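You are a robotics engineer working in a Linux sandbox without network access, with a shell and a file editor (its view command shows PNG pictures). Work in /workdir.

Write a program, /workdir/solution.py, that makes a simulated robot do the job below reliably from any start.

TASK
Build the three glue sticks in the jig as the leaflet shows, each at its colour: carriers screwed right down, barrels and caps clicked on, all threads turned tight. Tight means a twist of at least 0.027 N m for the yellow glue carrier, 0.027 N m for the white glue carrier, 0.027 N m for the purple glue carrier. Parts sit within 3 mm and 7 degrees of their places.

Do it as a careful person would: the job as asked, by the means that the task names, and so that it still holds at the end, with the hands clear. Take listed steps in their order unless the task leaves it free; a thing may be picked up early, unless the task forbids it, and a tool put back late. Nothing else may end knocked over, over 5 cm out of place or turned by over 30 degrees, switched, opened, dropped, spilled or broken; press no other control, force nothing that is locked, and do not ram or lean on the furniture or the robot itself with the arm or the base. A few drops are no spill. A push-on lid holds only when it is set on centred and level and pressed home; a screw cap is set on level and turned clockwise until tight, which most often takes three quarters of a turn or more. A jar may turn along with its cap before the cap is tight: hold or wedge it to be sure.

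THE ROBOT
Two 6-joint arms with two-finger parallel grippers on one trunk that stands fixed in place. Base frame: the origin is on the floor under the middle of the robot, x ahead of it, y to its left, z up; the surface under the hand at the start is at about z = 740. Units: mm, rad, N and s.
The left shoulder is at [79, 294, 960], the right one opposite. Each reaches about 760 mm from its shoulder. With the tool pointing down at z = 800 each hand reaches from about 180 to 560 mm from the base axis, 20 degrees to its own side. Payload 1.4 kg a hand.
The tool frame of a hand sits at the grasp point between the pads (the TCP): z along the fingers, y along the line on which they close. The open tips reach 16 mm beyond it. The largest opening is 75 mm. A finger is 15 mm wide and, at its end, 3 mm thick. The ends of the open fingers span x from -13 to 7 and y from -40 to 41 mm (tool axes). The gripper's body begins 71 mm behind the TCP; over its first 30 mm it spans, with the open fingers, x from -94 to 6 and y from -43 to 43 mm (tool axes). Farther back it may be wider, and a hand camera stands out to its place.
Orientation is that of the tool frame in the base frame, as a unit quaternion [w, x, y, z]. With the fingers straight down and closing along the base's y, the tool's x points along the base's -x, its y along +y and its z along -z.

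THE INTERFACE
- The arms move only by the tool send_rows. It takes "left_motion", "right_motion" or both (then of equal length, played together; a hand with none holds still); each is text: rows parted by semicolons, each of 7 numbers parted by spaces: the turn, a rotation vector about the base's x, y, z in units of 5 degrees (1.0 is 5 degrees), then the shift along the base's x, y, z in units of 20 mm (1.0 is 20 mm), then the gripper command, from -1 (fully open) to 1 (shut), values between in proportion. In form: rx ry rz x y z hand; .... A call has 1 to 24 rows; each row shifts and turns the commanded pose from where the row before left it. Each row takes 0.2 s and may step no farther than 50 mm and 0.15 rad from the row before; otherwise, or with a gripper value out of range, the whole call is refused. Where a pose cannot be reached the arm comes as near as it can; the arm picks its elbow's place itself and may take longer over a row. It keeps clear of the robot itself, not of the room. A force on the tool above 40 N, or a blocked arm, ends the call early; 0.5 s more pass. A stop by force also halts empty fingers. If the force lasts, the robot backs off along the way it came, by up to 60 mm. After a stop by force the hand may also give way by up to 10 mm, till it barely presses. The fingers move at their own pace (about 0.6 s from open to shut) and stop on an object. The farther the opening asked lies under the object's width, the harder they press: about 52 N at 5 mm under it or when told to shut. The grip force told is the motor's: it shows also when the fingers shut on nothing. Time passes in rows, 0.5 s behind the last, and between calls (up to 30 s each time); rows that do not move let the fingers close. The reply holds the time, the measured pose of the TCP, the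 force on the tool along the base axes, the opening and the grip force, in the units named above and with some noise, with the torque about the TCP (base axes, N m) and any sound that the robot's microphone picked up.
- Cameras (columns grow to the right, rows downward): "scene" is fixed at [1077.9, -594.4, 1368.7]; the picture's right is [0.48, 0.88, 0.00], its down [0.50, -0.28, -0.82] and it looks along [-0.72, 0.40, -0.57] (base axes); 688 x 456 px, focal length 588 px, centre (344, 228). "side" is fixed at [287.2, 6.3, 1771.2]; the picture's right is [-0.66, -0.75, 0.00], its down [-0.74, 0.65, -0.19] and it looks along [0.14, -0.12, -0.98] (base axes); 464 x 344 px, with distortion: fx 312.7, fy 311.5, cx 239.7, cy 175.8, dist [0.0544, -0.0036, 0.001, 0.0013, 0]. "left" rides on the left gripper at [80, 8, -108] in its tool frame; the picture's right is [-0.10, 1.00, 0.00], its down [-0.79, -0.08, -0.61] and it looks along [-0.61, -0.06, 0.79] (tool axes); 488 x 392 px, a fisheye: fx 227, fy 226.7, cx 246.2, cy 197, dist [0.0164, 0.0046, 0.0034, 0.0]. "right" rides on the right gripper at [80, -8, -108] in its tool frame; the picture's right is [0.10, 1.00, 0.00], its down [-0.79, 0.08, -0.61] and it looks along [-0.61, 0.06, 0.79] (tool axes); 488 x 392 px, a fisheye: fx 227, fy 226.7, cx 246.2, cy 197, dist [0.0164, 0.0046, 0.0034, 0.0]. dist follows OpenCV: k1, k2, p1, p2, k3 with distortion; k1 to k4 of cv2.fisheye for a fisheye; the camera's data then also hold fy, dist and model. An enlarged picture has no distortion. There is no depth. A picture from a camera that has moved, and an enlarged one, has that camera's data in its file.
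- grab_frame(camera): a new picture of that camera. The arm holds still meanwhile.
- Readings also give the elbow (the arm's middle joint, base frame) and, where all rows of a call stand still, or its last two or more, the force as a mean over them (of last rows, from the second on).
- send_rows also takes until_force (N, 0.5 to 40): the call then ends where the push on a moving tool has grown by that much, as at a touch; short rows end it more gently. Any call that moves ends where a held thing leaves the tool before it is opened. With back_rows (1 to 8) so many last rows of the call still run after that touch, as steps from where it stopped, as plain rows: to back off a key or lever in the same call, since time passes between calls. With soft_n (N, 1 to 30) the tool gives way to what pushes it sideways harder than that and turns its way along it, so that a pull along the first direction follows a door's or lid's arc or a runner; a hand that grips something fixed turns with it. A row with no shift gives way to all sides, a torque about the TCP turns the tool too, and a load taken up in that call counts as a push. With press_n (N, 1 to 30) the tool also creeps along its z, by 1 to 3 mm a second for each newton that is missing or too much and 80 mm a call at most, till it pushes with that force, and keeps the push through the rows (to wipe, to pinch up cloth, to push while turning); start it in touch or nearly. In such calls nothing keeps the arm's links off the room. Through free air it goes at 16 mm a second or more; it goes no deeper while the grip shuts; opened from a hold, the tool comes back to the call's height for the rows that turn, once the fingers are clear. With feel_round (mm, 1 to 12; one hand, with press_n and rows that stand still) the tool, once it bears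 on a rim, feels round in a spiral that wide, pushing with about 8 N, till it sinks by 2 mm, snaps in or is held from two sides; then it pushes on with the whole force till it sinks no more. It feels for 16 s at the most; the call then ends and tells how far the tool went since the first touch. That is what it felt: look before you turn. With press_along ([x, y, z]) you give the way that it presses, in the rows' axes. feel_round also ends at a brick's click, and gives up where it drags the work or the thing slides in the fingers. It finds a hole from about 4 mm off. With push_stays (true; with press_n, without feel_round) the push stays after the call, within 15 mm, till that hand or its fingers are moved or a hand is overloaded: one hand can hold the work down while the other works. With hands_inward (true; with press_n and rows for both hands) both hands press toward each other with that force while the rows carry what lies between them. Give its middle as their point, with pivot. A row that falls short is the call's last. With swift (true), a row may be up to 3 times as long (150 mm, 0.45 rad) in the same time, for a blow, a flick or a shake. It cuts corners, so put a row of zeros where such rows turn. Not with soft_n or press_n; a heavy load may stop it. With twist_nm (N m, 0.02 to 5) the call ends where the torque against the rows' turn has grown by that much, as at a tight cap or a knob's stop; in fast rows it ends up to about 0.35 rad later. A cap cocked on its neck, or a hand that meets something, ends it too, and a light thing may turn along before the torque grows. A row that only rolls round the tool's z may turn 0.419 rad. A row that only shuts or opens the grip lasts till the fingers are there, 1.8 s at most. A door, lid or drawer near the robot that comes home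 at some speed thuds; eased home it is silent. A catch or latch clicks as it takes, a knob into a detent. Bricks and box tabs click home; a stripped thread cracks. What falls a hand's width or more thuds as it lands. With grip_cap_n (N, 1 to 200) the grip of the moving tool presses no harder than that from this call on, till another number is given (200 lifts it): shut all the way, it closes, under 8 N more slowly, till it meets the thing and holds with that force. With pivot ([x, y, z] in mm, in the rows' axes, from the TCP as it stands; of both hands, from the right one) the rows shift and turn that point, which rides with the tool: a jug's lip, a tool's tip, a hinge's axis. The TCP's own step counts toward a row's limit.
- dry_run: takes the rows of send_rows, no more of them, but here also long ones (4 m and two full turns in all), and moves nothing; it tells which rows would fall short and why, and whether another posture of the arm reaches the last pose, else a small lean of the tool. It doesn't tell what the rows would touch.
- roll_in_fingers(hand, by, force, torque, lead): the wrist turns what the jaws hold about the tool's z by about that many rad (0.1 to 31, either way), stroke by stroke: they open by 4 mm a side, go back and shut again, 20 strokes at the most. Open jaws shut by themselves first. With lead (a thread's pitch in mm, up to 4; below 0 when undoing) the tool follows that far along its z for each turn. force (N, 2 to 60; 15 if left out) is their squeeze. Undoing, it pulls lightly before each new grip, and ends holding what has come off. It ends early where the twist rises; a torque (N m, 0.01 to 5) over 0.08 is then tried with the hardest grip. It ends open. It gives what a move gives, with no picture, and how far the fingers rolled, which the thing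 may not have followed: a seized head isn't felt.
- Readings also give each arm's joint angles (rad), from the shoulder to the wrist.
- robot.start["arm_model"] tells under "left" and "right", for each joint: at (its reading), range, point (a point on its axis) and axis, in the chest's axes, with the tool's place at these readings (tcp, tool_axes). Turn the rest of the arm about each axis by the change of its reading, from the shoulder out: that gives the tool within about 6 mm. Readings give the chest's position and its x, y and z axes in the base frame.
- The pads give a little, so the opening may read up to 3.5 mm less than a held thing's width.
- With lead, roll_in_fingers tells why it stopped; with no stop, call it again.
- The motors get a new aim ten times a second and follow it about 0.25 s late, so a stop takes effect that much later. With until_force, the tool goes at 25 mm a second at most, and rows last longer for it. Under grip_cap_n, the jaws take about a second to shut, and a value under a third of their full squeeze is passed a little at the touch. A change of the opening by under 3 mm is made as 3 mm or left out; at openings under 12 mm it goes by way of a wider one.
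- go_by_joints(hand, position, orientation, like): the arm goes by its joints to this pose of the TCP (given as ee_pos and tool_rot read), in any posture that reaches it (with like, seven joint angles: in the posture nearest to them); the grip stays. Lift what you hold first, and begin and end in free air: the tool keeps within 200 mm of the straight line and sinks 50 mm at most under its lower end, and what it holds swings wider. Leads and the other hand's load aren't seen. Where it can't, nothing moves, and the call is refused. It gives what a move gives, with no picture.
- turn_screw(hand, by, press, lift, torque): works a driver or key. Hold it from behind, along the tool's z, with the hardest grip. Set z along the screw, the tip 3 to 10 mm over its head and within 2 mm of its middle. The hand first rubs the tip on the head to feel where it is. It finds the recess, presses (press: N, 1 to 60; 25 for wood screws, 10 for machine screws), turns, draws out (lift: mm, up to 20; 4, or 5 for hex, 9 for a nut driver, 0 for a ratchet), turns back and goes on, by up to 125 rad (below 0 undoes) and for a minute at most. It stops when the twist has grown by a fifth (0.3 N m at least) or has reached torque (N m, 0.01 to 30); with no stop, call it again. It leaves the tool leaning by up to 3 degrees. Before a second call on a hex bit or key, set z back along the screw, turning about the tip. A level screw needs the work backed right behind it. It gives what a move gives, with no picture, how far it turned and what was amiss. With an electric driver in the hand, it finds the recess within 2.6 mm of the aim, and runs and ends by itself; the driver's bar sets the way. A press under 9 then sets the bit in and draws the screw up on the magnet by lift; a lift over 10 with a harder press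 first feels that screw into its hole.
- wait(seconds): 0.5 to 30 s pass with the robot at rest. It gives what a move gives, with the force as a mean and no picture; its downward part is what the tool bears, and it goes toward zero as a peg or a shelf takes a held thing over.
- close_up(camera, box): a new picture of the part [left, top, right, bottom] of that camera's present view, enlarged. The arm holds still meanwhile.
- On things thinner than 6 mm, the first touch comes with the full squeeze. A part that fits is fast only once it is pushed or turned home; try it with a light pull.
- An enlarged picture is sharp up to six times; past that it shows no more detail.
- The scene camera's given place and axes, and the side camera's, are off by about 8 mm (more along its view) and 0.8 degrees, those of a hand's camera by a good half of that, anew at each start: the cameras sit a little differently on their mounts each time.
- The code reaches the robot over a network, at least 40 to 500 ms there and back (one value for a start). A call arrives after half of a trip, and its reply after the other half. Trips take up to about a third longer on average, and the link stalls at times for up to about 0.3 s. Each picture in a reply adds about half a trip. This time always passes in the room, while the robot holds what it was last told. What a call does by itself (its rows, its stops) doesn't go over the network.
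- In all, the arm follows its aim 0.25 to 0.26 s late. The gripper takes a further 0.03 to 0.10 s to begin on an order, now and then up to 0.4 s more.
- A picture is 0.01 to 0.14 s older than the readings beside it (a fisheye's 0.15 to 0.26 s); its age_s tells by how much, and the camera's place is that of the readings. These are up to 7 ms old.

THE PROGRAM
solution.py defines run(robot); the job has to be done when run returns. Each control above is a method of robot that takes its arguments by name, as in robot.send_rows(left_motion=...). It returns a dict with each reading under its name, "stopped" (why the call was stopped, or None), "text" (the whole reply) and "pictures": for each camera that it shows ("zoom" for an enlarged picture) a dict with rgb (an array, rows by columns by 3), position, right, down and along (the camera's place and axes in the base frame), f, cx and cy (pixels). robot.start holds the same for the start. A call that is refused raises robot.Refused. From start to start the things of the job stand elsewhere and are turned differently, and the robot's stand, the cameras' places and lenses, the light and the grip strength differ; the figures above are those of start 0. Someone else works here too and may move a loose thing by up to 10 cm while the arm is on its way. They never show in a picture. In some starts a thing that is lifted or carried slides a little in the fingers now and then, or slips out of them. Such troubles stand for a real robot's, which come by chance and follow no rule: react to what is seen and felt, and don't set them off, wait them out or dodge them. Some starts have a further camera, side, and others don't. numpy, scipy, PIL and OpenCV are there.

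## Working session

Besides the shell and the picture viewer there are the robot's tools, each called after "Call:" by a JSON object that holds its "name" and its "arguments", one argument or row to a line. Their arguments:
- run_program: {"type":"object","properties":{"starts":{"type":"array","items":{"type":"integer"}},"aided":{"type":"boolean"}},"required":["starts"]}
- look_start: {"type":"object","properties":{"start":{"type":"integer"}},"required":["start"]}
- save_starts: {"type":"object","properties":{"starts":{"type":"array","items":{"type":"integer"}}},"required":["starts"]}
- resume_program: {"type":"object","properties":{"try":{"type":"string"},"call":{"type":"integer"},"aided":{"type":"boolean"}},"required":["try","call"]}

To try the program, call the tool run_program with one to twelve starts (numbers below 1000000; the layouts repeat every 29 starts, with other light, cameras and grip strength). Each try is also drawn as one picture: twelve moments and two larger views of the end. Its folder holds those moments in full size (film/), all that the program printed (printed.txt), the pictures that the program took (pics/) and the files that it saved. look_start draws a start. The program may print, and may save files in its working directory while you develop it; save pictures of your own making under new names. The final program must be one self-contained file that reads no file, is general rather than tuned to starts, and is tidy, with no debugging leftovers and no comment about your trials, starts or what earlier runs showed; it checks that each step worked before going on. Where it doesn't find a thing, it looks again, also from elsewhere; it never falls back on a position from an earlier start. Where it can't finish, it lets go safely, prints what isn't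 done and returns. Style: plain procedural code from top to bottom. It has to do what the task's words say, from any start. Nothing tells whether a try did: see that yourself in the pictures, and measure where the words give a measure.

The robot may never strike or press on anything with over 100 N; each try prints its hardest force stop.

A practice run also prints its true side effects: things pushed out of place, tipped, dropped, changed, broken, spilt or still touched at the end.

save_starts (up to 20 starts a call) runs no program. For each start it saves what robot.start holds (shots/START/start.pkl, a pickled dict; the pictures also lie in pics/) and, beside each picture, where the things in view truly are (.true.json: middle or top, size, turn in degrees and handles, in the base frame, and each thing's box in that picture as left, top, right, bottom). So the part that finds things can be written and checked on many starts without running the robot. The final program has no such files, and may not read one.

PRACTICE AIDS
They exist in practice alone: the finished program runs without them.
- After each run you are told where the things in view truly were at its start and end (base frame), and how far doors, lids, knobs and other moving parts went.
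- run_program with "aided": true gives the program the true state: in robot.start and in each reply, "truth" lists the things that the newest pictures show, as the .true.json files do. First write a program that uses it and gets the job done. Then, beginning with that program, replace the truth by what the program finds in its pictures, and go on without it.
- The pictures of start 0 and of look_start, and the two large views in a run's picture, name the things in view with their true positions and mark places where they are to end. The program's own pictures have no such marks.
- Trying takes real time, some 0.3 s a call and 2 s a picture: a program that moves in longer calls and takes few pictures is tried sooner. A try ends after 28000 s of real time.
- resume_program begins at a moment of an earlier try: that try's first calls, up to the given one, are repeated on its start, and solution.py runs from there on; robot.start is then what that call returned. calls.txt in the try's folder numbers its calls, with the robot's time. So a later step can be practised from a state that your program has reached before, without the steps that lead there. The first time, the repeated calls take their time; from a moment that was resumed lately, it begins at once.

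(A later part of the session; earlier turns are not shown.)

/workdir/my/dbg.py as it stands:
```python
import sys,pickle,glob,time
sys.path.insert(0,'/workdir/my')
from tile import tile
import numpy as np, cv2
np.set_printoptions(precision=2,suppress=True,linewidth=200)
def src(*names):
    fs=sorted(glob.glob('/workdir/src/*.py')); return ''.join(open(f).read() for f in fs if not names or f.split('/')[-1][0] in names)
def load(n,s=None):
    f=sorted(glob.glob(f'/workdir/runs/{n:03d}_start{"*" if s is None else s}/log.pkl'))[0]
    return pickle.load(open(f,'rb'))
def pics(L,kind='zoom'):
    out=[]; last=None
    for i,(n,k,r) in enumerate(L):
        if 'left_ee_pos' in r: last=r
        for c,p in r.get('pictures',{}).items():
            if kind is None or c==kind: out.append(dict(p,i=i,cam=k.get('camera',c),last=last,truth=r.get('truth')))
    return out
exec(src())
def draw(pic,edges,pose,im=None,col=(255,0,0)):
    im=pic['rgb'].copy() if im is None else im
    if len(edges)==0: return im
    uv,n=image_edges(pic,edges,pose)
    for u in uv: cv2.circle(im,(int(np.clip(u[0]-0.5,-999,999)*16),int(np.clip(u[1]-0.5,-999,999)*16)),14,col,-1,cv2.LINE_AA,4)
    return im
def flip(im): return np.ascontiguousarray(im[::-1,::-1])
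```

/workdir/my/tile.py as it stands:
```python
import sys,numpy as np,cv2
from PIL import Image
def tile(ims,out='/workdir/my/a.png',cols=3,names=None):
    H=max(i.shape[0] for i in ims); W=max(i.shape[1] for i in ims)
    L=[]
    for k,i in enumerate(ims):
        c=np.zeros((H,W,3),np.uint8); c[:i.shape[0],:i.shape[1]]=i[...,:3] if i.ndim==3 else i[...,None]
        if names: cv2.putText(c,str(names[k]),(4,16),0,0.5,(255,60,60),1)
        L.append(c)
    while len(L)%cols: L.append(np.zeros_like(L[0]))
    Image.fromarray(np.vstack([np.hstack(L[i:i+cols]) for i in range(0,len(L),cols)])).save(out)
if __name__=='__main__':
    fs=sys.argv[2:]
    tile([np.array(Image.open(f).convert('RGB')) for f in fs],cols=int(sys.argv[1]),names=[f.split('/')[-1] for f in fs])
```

Call:
{"name": "run_program", "arguments": {
  "starts": [3,10,14,21,5,16,7,12],
  "aided": true
}}

```text
start 3: the program ran to its end; ended at 67 s after 59 calls; force stops 0; side effects: none; picture: runs/025_start3/film.png
truly, at the start (base frame, mm): yellow twist knob middle [465.0, 26.0, 774.0], turned -74.0 degrees; yellow glue core middle [562.0, -24.0, 778.0], turned -74.0 degrees; white twist knob middle [485.0, -46.0, 774.0], turned -74.0 degrees; white glue core middle [521.0, 121.0, 778.0], turned -74.0 degrees; purple twist knob middle [444.0, 98.0, 774.0], turned -74.0 degrees; purple glue core middle [541.0, 49.0, 778.0], turned -74.0 degrees; yellow glue carrier middle [409.0, -68.0, 750.0], turned -74.0 degrees; yellow stick barrel middle [521.0, -604.0, 786.0], turned -107.0 degrees; yellow sample cap middle [389.0, -643.0, 758.0], turned -107.0 degrees; white glue carrier middle [388.0, 4.0, 750.0], turned -74.0 degrees; white stick barrel middle [542.0, -533.0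, 786.0], turned -107.0 degrees; white sample cap middle [432.0, -499.0, 758.0], turned -107.0 degrees; purple glue carrier middle [367.0, 76.0, 750.0], turned -74.0 degrees; purple stick barrel middle [499.0, -676.0, 786.0], turned -107.0 degrees; purple sample cap middle [411.0, -571.0, 758.0], turned -107.0 degrees; kitting tray middle [465.0, 26.0, 745.0], turned -74.0 degrees
truly, at the end (base frame, mm): yellow twist knob middle [465.0, 26.0, 774.0], turned -74.0 degrees; yellow glue core middle [562.0, -24.0, 778.0], turned -74.0 degrees; white twist knob middle [485.0, -46.0, 774.0], turned -74.0 degrees; white glue core middle [521.0, 121.0, 778.0], turned -74.0 degrees; purple twist knob middle [444.0, 98.0, 774.0], turned -74.0 degrees; purple glue core middle [541.0, 49.0, 778.0], turned -74.0 degrees; yellow glue carrier middle [409.0, -68.0, 750.0], turned -74.0 degrees; yellow stick barrel middle [521.0, -604.0, 786.0], turned -107.0 degrees; yellow sample cap middle [389.0, -643.0, 758.0], turned -107.0 degrees; white glue carrier middle [388.0, 4.0, 750.0], turned -74.0 degrees; white stick barrel middle [542.0, -533.0, 786.0], turned -107.0 degrees; white sample cap middle [432.0, -499.0, 758.0], turned -107.0 degrees; purple glue carrier middle [367.0, 76.0, 750.0], turned -74.0 degrees; purple stick barrel middle [499.0, -676.0, 786.0], turned -107.0 degrees; purple sample cap middle [411.0, -571.0, 758.0], turned -107.0 degrees; kitting tray middle [463.0, -587.0, 745.0], turned -107.0 degrees

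start 10: the program ran to its end; ended at 84 s after 59 calls; force stops 0; side effects: none; picture: runs/025_start10/film.png
truly, at the start (base frame, mm): yellow twist knob middle [514.0, 17.0, 774.0], turned -113.0 degrees; yellow glue core middle [558.0, -84.0, 778.0], turned -113.0 degrees; white twist knob middle [484.0, -52.0, 774.0], turned -113.0 degrees; white glue core middle [617.0, 54.0, 778.0], turned -113.0 degrees; purple twist knob middle [543.0, 86.0, 774.0], turned -113.0 degrees; purple glue core middle [587.0, -15.0, 778.0], turned -113.0 degrees; yellow glue carrier middle [411.0, -21.0, 750.0], turned -113.0 degrees; yellow stick barrel middle [548.0, -598.0, 786.0], turned -94.0 degrees; yellow sample cap middle [428.0, -664.0, 758.0], turned -94.0 degrees; white glue carrier middle [440.0, 48.0, 750.0], turned -113.0 degrees; white stick barrel middle [554.0, -523.0, 786.0], turned -94.0 degrees; white sample cap middle [439.0, -514.0, 758.0], turned -94.0 degrees; purple glue carrier middle [469.0, 117.0, 750.0], turned -113.0 degrees; purple stick barrel middle [543.0, -673.0, 786.0], turned -94.0 degrees; purple sample cap middle [433.0, -589.0, 758.0], turned -94.0 degrees; kitting tray middle [514.0, 17.0, 745.0], turned -113.0 degrees
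truly, at the end (base frame, mm): yellow twist knob middle [514.0, 17.0, 774.0], turned -113.0 degrees; yellow glue core middle [558.0, -84.0, 778.0], turned -113.0 degrees; white twist knob middle [484.0, -52.0, 774.0], turned -113.0 degrees; white glue core middle [617.0, 54.0, 778.0], turned -113.0 degrees; purple twist knob middle [543.0, 86.0, 774.0], turned -113.0 degrees; purple glue core middle [587.0, -15.0, 778.0], turned -113.0 degrees; yellow glue carrier middle [411.0, -21.0, 750.0], turned -113.0 degrees; yellow stick barrel middle [548.0, -598.0, 786.0], turned -94.0 degrees; yellow sample cap middle [428.0, -664.0, 758.0], turned -94.0 degrees; white glue carrier middle [440.0, 48.0, 750.0], turned -113.0 degrees; white stick barrel middle [554.0, -523.0, 786.0], turned -94.0 degrees; white sample cap middle [439.0, -514.0, 758.0], turned -94.0 degrees; purple glue carrier middle [469.0, 117.0, 750.0], turned -113.0 degrees; purple stick barrel middle [543.0, -673.0, 786.0], turned -94.0 degrees; purple sample cap middle [433.0, -589.0, 758.0], turned -94.0 degrees; kitting tray middle [488.0, -593.0, 745.0], turned -94.0 degrees

start 14: the program ran to its end; ended at 75 s after 58 calls; force stops 0; side effects: none; picture: runs/025_start14/film.png
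truly, at the start (base frame, mm): yellow twist knob middle [541.0, 173.0, 774.0], turned -109.0 degrees; yellow glue core middle [591.0, 76.0, 778.0], turned -109.0 degrees; white twist knob middle [516.0, 103.0, 774.0], turned -109.0 degrees; white glue core middle [641.0, 217.0, 778.0], turned -109.0 degrees; purple twist knob middle [566.0, 244.0, 774.0], turned -109.0 degrees; purple glue core middle [616.0, 147.0, 778.0], turned -109.0 degrees; yellow glue carrier middle [440.0, 129.0, 750.0], turned -109.0 degrees; yellow stick barrel middle [578.0, -401.0, 786.0], turned -80.0 degrees; yellow sample cap middle [479.0, -496.0, 758.0], turned -80.0 degrees; white glue carrier middle [465.0, 200.0, 750.0], turned -109.0 degrees; white stick barrel middle [564.0, -328.0, 786.0], turned -80.0 degrees; white sample cap middle [451.0, -348.0, 758.0], turned -80.0 degrees; purple glue carrier middle [490.0, 271.0, 750.0], turned -109.0 degrees; purple stick barrel middle [592.0, -475.0, 786.0], turned -80.0 degrees; purple sample cap middle [465.0, -422.0, 758.0], turned -80.0 degrees; kitting tray middle [541.0, 173.0, 745.0], turned -109.0 degrees
truly, at the end (base frame, mm): yellow twist knob middle [541.0, 173.0, 774.0], turned -109.0 degrees; yellow glue core middle [591.0, 76.0, 778.0], turned -109.0 degrees; white twist knob middle [516.0, 103.0, 774.0], turned -109.0 degrees; white glue core middle [641.0, 217.0, 778.0], turned -109.0 degrees; purple twist knob middle [566.0, 244.0, 774.0], turned -109.0 degrees; purple glue core middle [616.0, 147.0, 778.0], turned -109.0 degrees; yellow glue carrier middle [440.0, 129.0, 750.0], turned -109.0 degrees; yellow stick barrel middle [578.0, -401.0, 786.0], turned -80.0 degrees; yellow sample cap middle [479.0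, -496.0, 758.0], turned -80.0 degrees; white glue carrier middle [465.0, 200.0, 750.0], turned -109.0 degrees; white stick barrel middle [564.0, -328.0, 786.0], turned -80.0 degrees; white sample cap middle [451.0, -348.0, 758.0], turned -80.0 degrees; purple glue carrier middle [490.0, 271.0, 750.0], turned -109.0 degrees; purple stick barrel middle [592.0, -475.0, 786.0], turned -80.0 degrees; purple sample cap middle [465.0, -422.0, 758.0], turned -80.0 degrees; kitting tray middle [519.0, -412.0, 745.0], turned -80.0 degrees

start 21: the program ran to its end; ended at 79 s after 58 calls; force stops 0; side effects: none; picture: runs/025_start21/film.png
truly, at the start (base frame, mm): yellow twist knob middle [513.0, 193.0, 774.0], turned -75.0 degrees; yellow glue core middle [610.0, 141.0, 778.0], turned -75.0 degrees; white twist knob middle [532.0, 120.0, 774.0], turned -75.0 degrees; white glue core middle [571.0, 286.0, 778.0], turned -75.0 degrees; purple twist knob middle [494.0, 265.0, 774.0], turned -75.0 degrees; purple glue core middle [591.0, 213.0, 778.0], turned -75.0 degrees; yellow glue carrier middle [455.0, 100.0, 750.0], turned -75.0 degrees; yellow stick barrel middle [519.0, -415.0, 786.0], turned -101.0 degrees; yellow sample cap middle [391.0, -466.0, 758.0], turned -101.0 degrees; white glue carrier middle [436.0, 172.0, 750.0], turned -75.0 degrees; white stick barrel middle [533.0, -342.0, 786.0], turned -101.0 degrees; white sample cap middle [420.0, -319.0, 758.0], turned -101.0 degrees; purple glue carrier middle [417.0, 245.0, 750.0], turned -75.0 degrees; purple stick barrel middle [504.0, -489.0, 786.0], turned -101.0 degrees; purple sample cap middle [406.0, -393.0, 758.0], turned -101.0 degrees; kitting tray middle [460.0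, -403.0, 745.0], turned -101.0 degrees
truly, at the end (base frame, mm): yellow twist knob middle [513.0, 193.0, 774.0], turned -75.0 degrees; yellow glue core middle [610.0, 141.0, 778.0], turned -75.0 degrees; white twist knob middle [532.0, 120.0, 774.0], turned -75.0 degrees; white glue core middle [571.0, 286.0, 778.0], turned -75.0 degrees; purple twist knob middle [494.0, 265.0, 774.0], turned -75.0 degrees; purple glue core middle [591.0, 213.0, 778.0], turned -75.0 degrees; yellow glue carrier middle [455.0, 100.0, 750.0], turned -75.0 degrees; yellow stick barrel middle [519.0, -415.0, 786.0], turned -101.0 degrees; yellow sample cap middle [391.0, -466.0, 758.0], turned -101.0 degrees; white glue carrier middle [436.0, 172.0, 750.0], turned -75.0 degrees; white stick barrel middle [533.0, -342.0, 786.0], turned -101.0 degrees; white sample cap middle [420.0, -319.0, 758.0], turned -101.0 degrees; purple glue carrier middle [417.0, 245.0, 750.0], turned -75.0 degrees; purple stick barrel middle [504.0, -489.0, 786.0], turned -101.0 degrees; purple sample cap middle [406.0, -393.0, 758.0], turned -101.0 degrees; kitting tray middle [460.0, -403.0, 745.0], turned -101.0 degrees

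start 5: the program ran to its end; ended at 89 s after 59 calls; force stops 0; side effects: none; picture: runs/025_start5/film.png
truly, at the start (base frame, mm): yellow twist knob middle [397.0, 190.0, 774.0], turned -60.0 degrees; yellow glue core middle [503.0, 165.0, 778.0], turned -60.0 degrees; white twist knob middle [434.0, 125.0, 774.0], turned -60.0 degrees; white glue core middle [428.0, 295.0, 778.0], turned -60.0 degrees; purple twist knob middle [359.0, 255.0, 774.0], turned -60.0 degrees; purple glue core middle [466.0, 230.0, 778.0], turned -60.0 degrees; yellow glue carrier middle [365.0, 85.0, 750.0], turned -60.0 degrees; yellow stick barrel middle [434.0, -438.0, 786.0], turned -111.0 degrees; yellow sample cap middle [300.0, -466.0, 758.0], turned -111.0 degrees; white glue carrier middle [327.0, 150.0, 750.0], turned -60.0 degrees; white stick barrel middle [462.0, -368.0, 786.0], turned -111.0 degrees; white sample cap middle [354.0, -326.0, 758.0], turned -111.0 degrees; purple glue carrier middle [290.0, 215.0, 750.0], turned -60.0 degrees; purple stick barrel middle [407.0, -508.0, 786.0], turned -111.0 degrees; purple sample cap middle [327.0, -396.0, 758.0], turned -111.0 degrees; kitting tray middle [378.0, -416.0, 745.0], turned -111.0 degrees
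truly, at the end (base frame, mm): yellow twist knob middle [397.0, 190.0, 774.0], turned -60.0 degrees; yellow glue core middle [503.0, 165.0, 778.0], turned -60.0 degrees; white twist knob middle [434.0, 125.0, 774.0], turned -60.0 degrees; white glue core middle [428.0, 295.0, 778.0], turned -60.0 degrees; purple twist knob middle [359.0, 255.0, 774.0], turned -60.0 degrees; purple glue core middle [466.0, 230.0, 778.0], turned -60.0 degrees; yellow glue carrier middle [365.0, 85.0, 750.0], turned -60.0 degrees; yellow stick barrel middle [434.0, -438.0, 786.0], turned -111.0 degrees; yellow sample cap middle [300.0, -466.0, 758.0], turned -111.0 degrees; white glue carrier middle [327.0, 150.0, 750.0], turned -60.0 degrees; white stick barrel middle [462.0, -368.0, 786.0], turned -111.0 degrees; white sample cap middle [354.0, -326.0, 758.0], turned -111.0 degrees; purple glue carrier middle [290.0, 215.0, 750.0], turned -60.0 degrees; purple stick barrel middle [407.0, -508.0, 786.0], turned -111.0 degrees; purple sample cap middle [327.0, -396.0, 758.0], turned -111.0 degrees; kitting tray middle [378.0, -416.0, 745.0], turned -111.0 degrees

start 16: the program ran to its end; ended at 68 s after 59 calls; force stops 0; side effects: none; picture: runs/025_start16/film.png
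truly, at the start (base frame, mm): yellow twist knob middle [523.0, 0.0, 774.0], turned -97.0 degrees; yellow glue core middle [594.0, -83.0, 778.0], turned -97.0 degrees; white twist knob middle [514.0, -74.0, 774.0], turned -97.0 degrees; white glue core middle [611.0, 66.0, 778.0], turned -97.0 degrees; purple twist knob middle [531.0, 75.0, 774.0], turned -97.0 degrees; purple glue core middle [602.0, -9.0, 778.0], turned -97.0 degrees; yellow glue carrier middle [435.0, -65.0, 750.0], turned -97.0 degrees; yellow stick barrel middle [536.0, -535.0, 786.0], turned -66.0 degrees; yellow sample cap middle [461.0, -650.0, 758.0], turned -66.0 degrees; white glue carrier middle [443.0, 10.0, 750.0], turned -97.0 degrees; white stick barrel middle [506.0, -466.0, 786.0], turned -66.0 degrees; white sample cap middle [400.0, -513.0, 758.0], turned -66.0 degrees; purple glue carrier middle [452.0, 84.0, 750.0], turned -97.0 degrees; purple stick barrel middle [566.0, -603.0, 786.0], turned -66.0 degrees; purple sample cap middle [431.0, -581.0, 758.0], turned -66.0 degrees; kitting tray middle [481.0, -559.0, 745.0], turned -66.0 degrees
truly, at the end (base frame, mm): yellow twist knob middle [523.0, 0.0, 774.0], turned -97.0 degrees; yellow glue core middle [594.0, -83.0, 778.0], turned -97.0 degrees; white twist knob middle [514.0, -74.0, 774.0], turned -97.0 degrees; white glue core middle [611.0, 66.0, 778.0], turned -97.0 degrees; purple twist knob middle [531.0, 75.0, 774.0], turned -97.0 degrees; purple glue core middle [602.0, -9.0, 778.0], turned -97.0 degrees; yellow glue carrier middle [435.0, -65.0, 750.0], turned -97.0 degrees; yellow stick barrel middle [536.0, -535.0, 786.0], turned -66.0 degrees; yellow sample cap middle [461.0, -650.0, 758.0], turned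 -66.0 degrees; white glue carrier middle [443.0, 10.0, 750.0], turned -97.0 degrees; white stick barrel middle [506.0, -466.0, 786.0], turned -66.0 degrees; white sample cap middle [400.0, -513.0, 758.0], turned -66.0 degrees; purple glue carrier middle [452.0, 84.0, 750.0], turned -97.0 degrees; purple stick barrel middle [566.0, -603.0, 786.0], turned -66.0 degrees; purple sample cap middle [431.0, -581.0, 758.0], turned -66.0 degrees; kitting tray middle [481.0, -559.0, 745.0], turned -66.0 degrees

start 7: the program ran to its end; ended at 68 s after 59 calls; force stops 0; side effects: none; picture: runs/025_start7/film.png
truly, at the start (base frame, mm): yellow twist knob middle [491.0, 112.0, 774.0], turned -100.0 degrees; yellow glue core middle [557.0, 25.0, 778.0], turned -100.0 degrees; white twist knob middle [479.0, 38.0, 774.0], turned -100.0 degrees; white glue core middle [583.0, 173.0, 778.0], turned -100.0 degrees; purple twist knob middle [504.0, 186.0, 774.0], turned -100.0 degrees; purple glue core middle [570.0, 99.0, 778.0], turned -100.0 degrees; yellow glue carrier middle [400.0, 52.0, 750.0], turned -100.0 degrees; yellow stick barrel middle [589.0, -517.0, 786.0], turned -122.0 degrees; yellow sample cap middle [452.0, -519.0, 758.0], turned -122.0 degrees; white glue carrier middle [412.0, 126.0, 750.0], turned -100.0 degrees; white stick barrel middle [629.0, -453.0, 786.0], turned -122.0 degrees; white sample cap middle [532.0, -392.0, 758.0], turned -122.0 degrees; purple glue carrier middle [425.0, 200.0, 750.0], turned -100.0 degrees; purple stick barrel middle [549.0, -580.0, 786.0], turned -122.0 degrees; purple sample cap middle [492.0, -456.0, 758.0], turned -122.0 degrees; kitting tray middle [491.0, 112.0, 745.0], turned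 -100.0 degrees
truly, at the end (base frame, mm): yellow twist knob middle [491.0, 112.0, 774.0], turned -100.0 degrees; yellow glue core middle [557.0, 25.0, 778.0], turned -100.0 degrees; white twist knob middle [479.0, 38.0, 774.0], turned -100.0 degrees; white glue core middle [583.0, 173.0, 778.0], turned -100.0 degrees; purple twist knob middle [504.0, 186.0, 774.0], turned -100.0 degrees; purple glue core middle [570.0, 99.0, 778.0], turned -100.0 degrees; yellow glue carrier middle [400.0, 52.0, 750.0], turned -100.0 degrees; yellow stick barrel middle [589.0, -517.0, 786.0], turned -122.0 degrees; yellow sample cap middle [452.0, -519.0, 758.0], turned -122.0 degrees; white glue carrier middle [412.0, 126.0, 750.0], turned -100.0 degrees; white stick barrel middle [629.0, -453.0, 786.0], turned -122.0 degrees; white sample cap middle [532.0, -392.0, 758.0], turned -122.0 degrees; purple glue carrier middle [425.0, 200.0, 750.0], turned -100.0 degrees; purple stick barrel middle [549.0, -580.0, 786.0], turned -122.0 degrees; purple sample cap middle [492.0, -456.0, 758.0], turned -122.0 degrees; kitting tray middle [538.0, -485.0, 745.0], turned -122.0 degrees

start 12: the program ran to its end; ended at 69 s after 58 calls; force stops 0; side effects: none; picture: runs/025_start12/film.png
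truly, at the start (base frame, mm): yellow twist knob middle [339.0, 198.0, 774.0], turned -95.0 degrees; yellow glue core middle [413.0, 116.0, 778.0], turned -95.0 degrees; white twist knob middle [333.0, 123.0, 774.0], turned -95.0 degrees; white glue core middle [425.0, 266.0, 778.0], turned -95.0 degrees; purple twist knob middle [346.0, 273.0, 774.0], turned -95.0 degrees; purple glue core middle [419.0, 191.0, 778.0], turned -95.0 degrees; yellow glue carrier middle [253.0, 130.0, 750.0], turned -95.0 degrees; yellow stick barrel middle [447.0, -415.0, 786.0], turned -88.0 degrees; yellow sample cap middle [335.0, -493.0, 758.0], turned -88.0 degrees; white glue carrier middle [260.0, 205.0, 750.0], turned -95.0 degrees; white stick barrel middle [445.0, -340.0, 786.0], turned -88.0 degrees; white sample cap middle [330.0, -344.0, 758.0], turned -88.0 degrees; purple glue carrier middle [266.0, 280.0, 750.0], turned -95.0 degrees; purple stick barrel middle [450.0, -490.0, 786.0], turned -88.0 degrees; purple sample cap middle [332.0, -418.0, 758.0], turned -88.0 degrees; kitting tray middle [387.0, -417.0, 745.0], turned -88.0 degrees
truly, at the end (base frame, mm): yellow twist knob middle [339.0, 198.0, 774.0], turned -95.0 degrees; yellow glue core middle [413.0, 116.0, 778.0], turned -95.0 degrees; white twist knob middle [333.0, 123.0, 774.0], turned -95.0 degrees; white glue core middle [425.0, 266.0, 778.0], turned -95.0 degrees; purple twist knob middle [346.0, 273.0, 774.0], turned -95.0 degrees; purple glue core middle [419.0, 191.0, 778.0], turned -95.0 degrees; yellow glue carrier middle [253.0, 130.0, 750.0], turned -95.0 degrees; yellow stick barrel middle [447.0, -415.0, 786.0], turned -88.0 degrees; yellow sample cap middle [335.0, -493.0, 758.0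], turned -88.0 degrees; white glue carrier middle [260.0, 205.0, 750.0], turned -95.0 degrees; white stick barrel middle [445.0, -340.0, 786.0], turned -88.0 degrees; white sample cap middle [330.0, -344.0, 758.0], turned -88.0 degrees; purple glue carrier middle [266.0, 280.0, 750.0], turned -95.0 degrees; purple stick barrel middle [450.0, -490.0, 786.0], turned -88.0 degrees; purple sample cap middle [332.0, -418.0, 758.0], turned -88.0 degrees; kitting tray middle [387.0, -417.0, 745.0], turned -88.0 degrees
```

```bash
cd /workdir && for d in runs/025*; do echo $d; grep -v "^offsets" $d/out.txt | cut -c1-170; grep "^offsets right" $d/out.txt | tail -1;  grep "^offsets left" $d/out.txt | tail -1; done; cd my; python3 - <<'E'
from dbg import *
N=pickle.load(open('/workdir/runs/025_start14/notes.pkl','rb'))
tile([flip(n[2]['rgb']) for n in N if n[0]!='wide'][:12],cols=4,names=[n[1] for n in N if n[0]!='wide'])
E
```

```text
runs/025_start10
mount right 0.9479166666666666 [-0.82 -0.48  4.41]
mount left 0.97 [ 0.98  4.69 -5.54]
left jig [ 517.64 -301.24  751.85] rot [ 0.    0.   -0.35]
CHECKPOINT cal call 59
offsets right [ 0.03 -0.11  0.19  0.94 -0.44  0.79] [ 516.93 -298.33  752.44] 0.010685576179213042 0.6039665579601
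offsets left [ 0.02  1.35 -0.83  1.75  1.19 -0.41] [ 517.64 -301.24  751.85] -0.3546793308959362 0.9597169887614355
runs/025_start12
mount right 0.9894736842105263 [-2.36  2.37  5.73]
mount left 1.0 [-6.25  0.69  4.43]
left jig [ 405.18 -100.52  752.61] rot [0.  0.  0.2]
CHECKPOINT cal call 58
offsets right [-0.   -0.17  0.5   0.4   0.24 -1.45] [ 417.19 -100.94  751.66] 0.17257827803458148 0.6239021506878302
offsets left [ 0.07  1.43 -0.65  4.73  1.07 -1.69] [ 405.18 -100.52  752.61] 0.2034163334326456 2.2790834606783372
runs/025_start14
mount right 1.0 [ 3.   -6.29  2.84]
mount left 1.0 [ 3.16  1.45 -7.47]
left jig [ 579.28 -105.74  751.73] rot [ 0.    0.   -0.33]
CHECKPOINT cal call 58
offsets right [-0.02  0.99 -0.93  4.69  2.5  -0.78] [ 557.29 -106.03  753.19] -0.08949337280652743 0.5726318709212306
offsets left [-0.02  0.7  -0.91 -1.52 -0.63  0.33] [ 579.28 -105.74  751.73] -0.3280800525404735 0.7947814097599828
runs/025_start16
mount right 0.9894736842105263 [-2.78  2.94  4.56]
mount left 0.9791666666666666 [-0.46  1.08  2.08]
left jig [ 527.64 -257.27  751.14] rot [ 0.    0.   -0.39]
CHECKPOINT cal call 59
offsets right [ 0.   -0.22  0.36 -0.09 -1.56  3.33] [ 520.44 -242.1   752.42] 0.772993659437297 0.48902741463599303
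offsets left [-0.15  2.37 -3.11  0.59 -0.7   0.38] [ 527.64 -257.27  751.14] -0.3867269268997683 1.1660465947691532
runs/025_start21
mount right 0.9797979797979798 [ 2.17  3.01 -2.58]
mount left 0.9591836734693877 [ 2.08 -1.87 -1.67]
left jig [ 469.2  -107.95  751.83] rot [ 0.    0.   -0.31]
CHECKPOINT cal call 58
offsets right [-0.01  0.01  0.33  1.08  0.35 -0.78] [ 465.24 -100.16  751.76] 0.08889690902001958 0.4837086048453525
offsets left [-0.01  0.43  0.02  0.04 -0.91  4.35] [ 469.2  -107.95  751.83] -0.31416292387261446 0.6440676694664205
runs/025_start3
mount right 0.9897959183673469 [-0.79  0.29 -1.1 ]
mount left 1.0 [-4.62  3.71  5.11]
left jig [ 526.77 -299.51  751.24] rot [ 0.    0.   -0.25]
CHECKPOINT cal call 59
offsets right [ 0.01 -0.17  0.3   1.69  1.28  3.12] [ 513.63 -302.65  752.8 ] -0.5201446612720252 0.5940710068123817
offsets left [ 0.01  1.91 -2.21  0.93  1.75 -0.76] [ 526.77 -299.51  751.24] -0.24707499397665858 0.9650187808114319
runs/025_start5
mount right 1.0 [-0.79 -1.73  2.47]
mount left 0.9690721649484536 [-0.88  0.03  0.12]
left jig [ 434.3  -146.32  750.74] rot [ 0.    0.   -0.17]
CHECKPOINT cal call 59
offsets right [ 0.01 -0.27  0.42 -0.21  1.84 -3.22] [ 421.04 -156.6   751.89] -0.12713371803667542 0.55723712302123
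offsets left [-0.    0.32  0.35 -2.94  1.4  -1.21] [ 434.3  -146.32  750.74] -0.16931041704643804 0.7641187099111473
runs/025_start7
mount right 0.978494623655914 [-4.37  1.75  7.89]
mount left 1.0 [-0.51 -2.43 -2.46]
left jig [ 567.78 -204.69  752.16] rot [ 0.    0.   -0.17]
CHECKPOINT cal call 59
offsets right [ 0.01 -0.16  0.36 -0.17  1.36  2.15] [ 571.61 -203.6   751.83] -0.3814256246818743 0.5589883581541111
offsets left [-0.06  0.81 -0.46  1.57  0.03  3.03] [ 567.78 -204.69  752.16] -0.17419399426297758 0.9120700604214428
```

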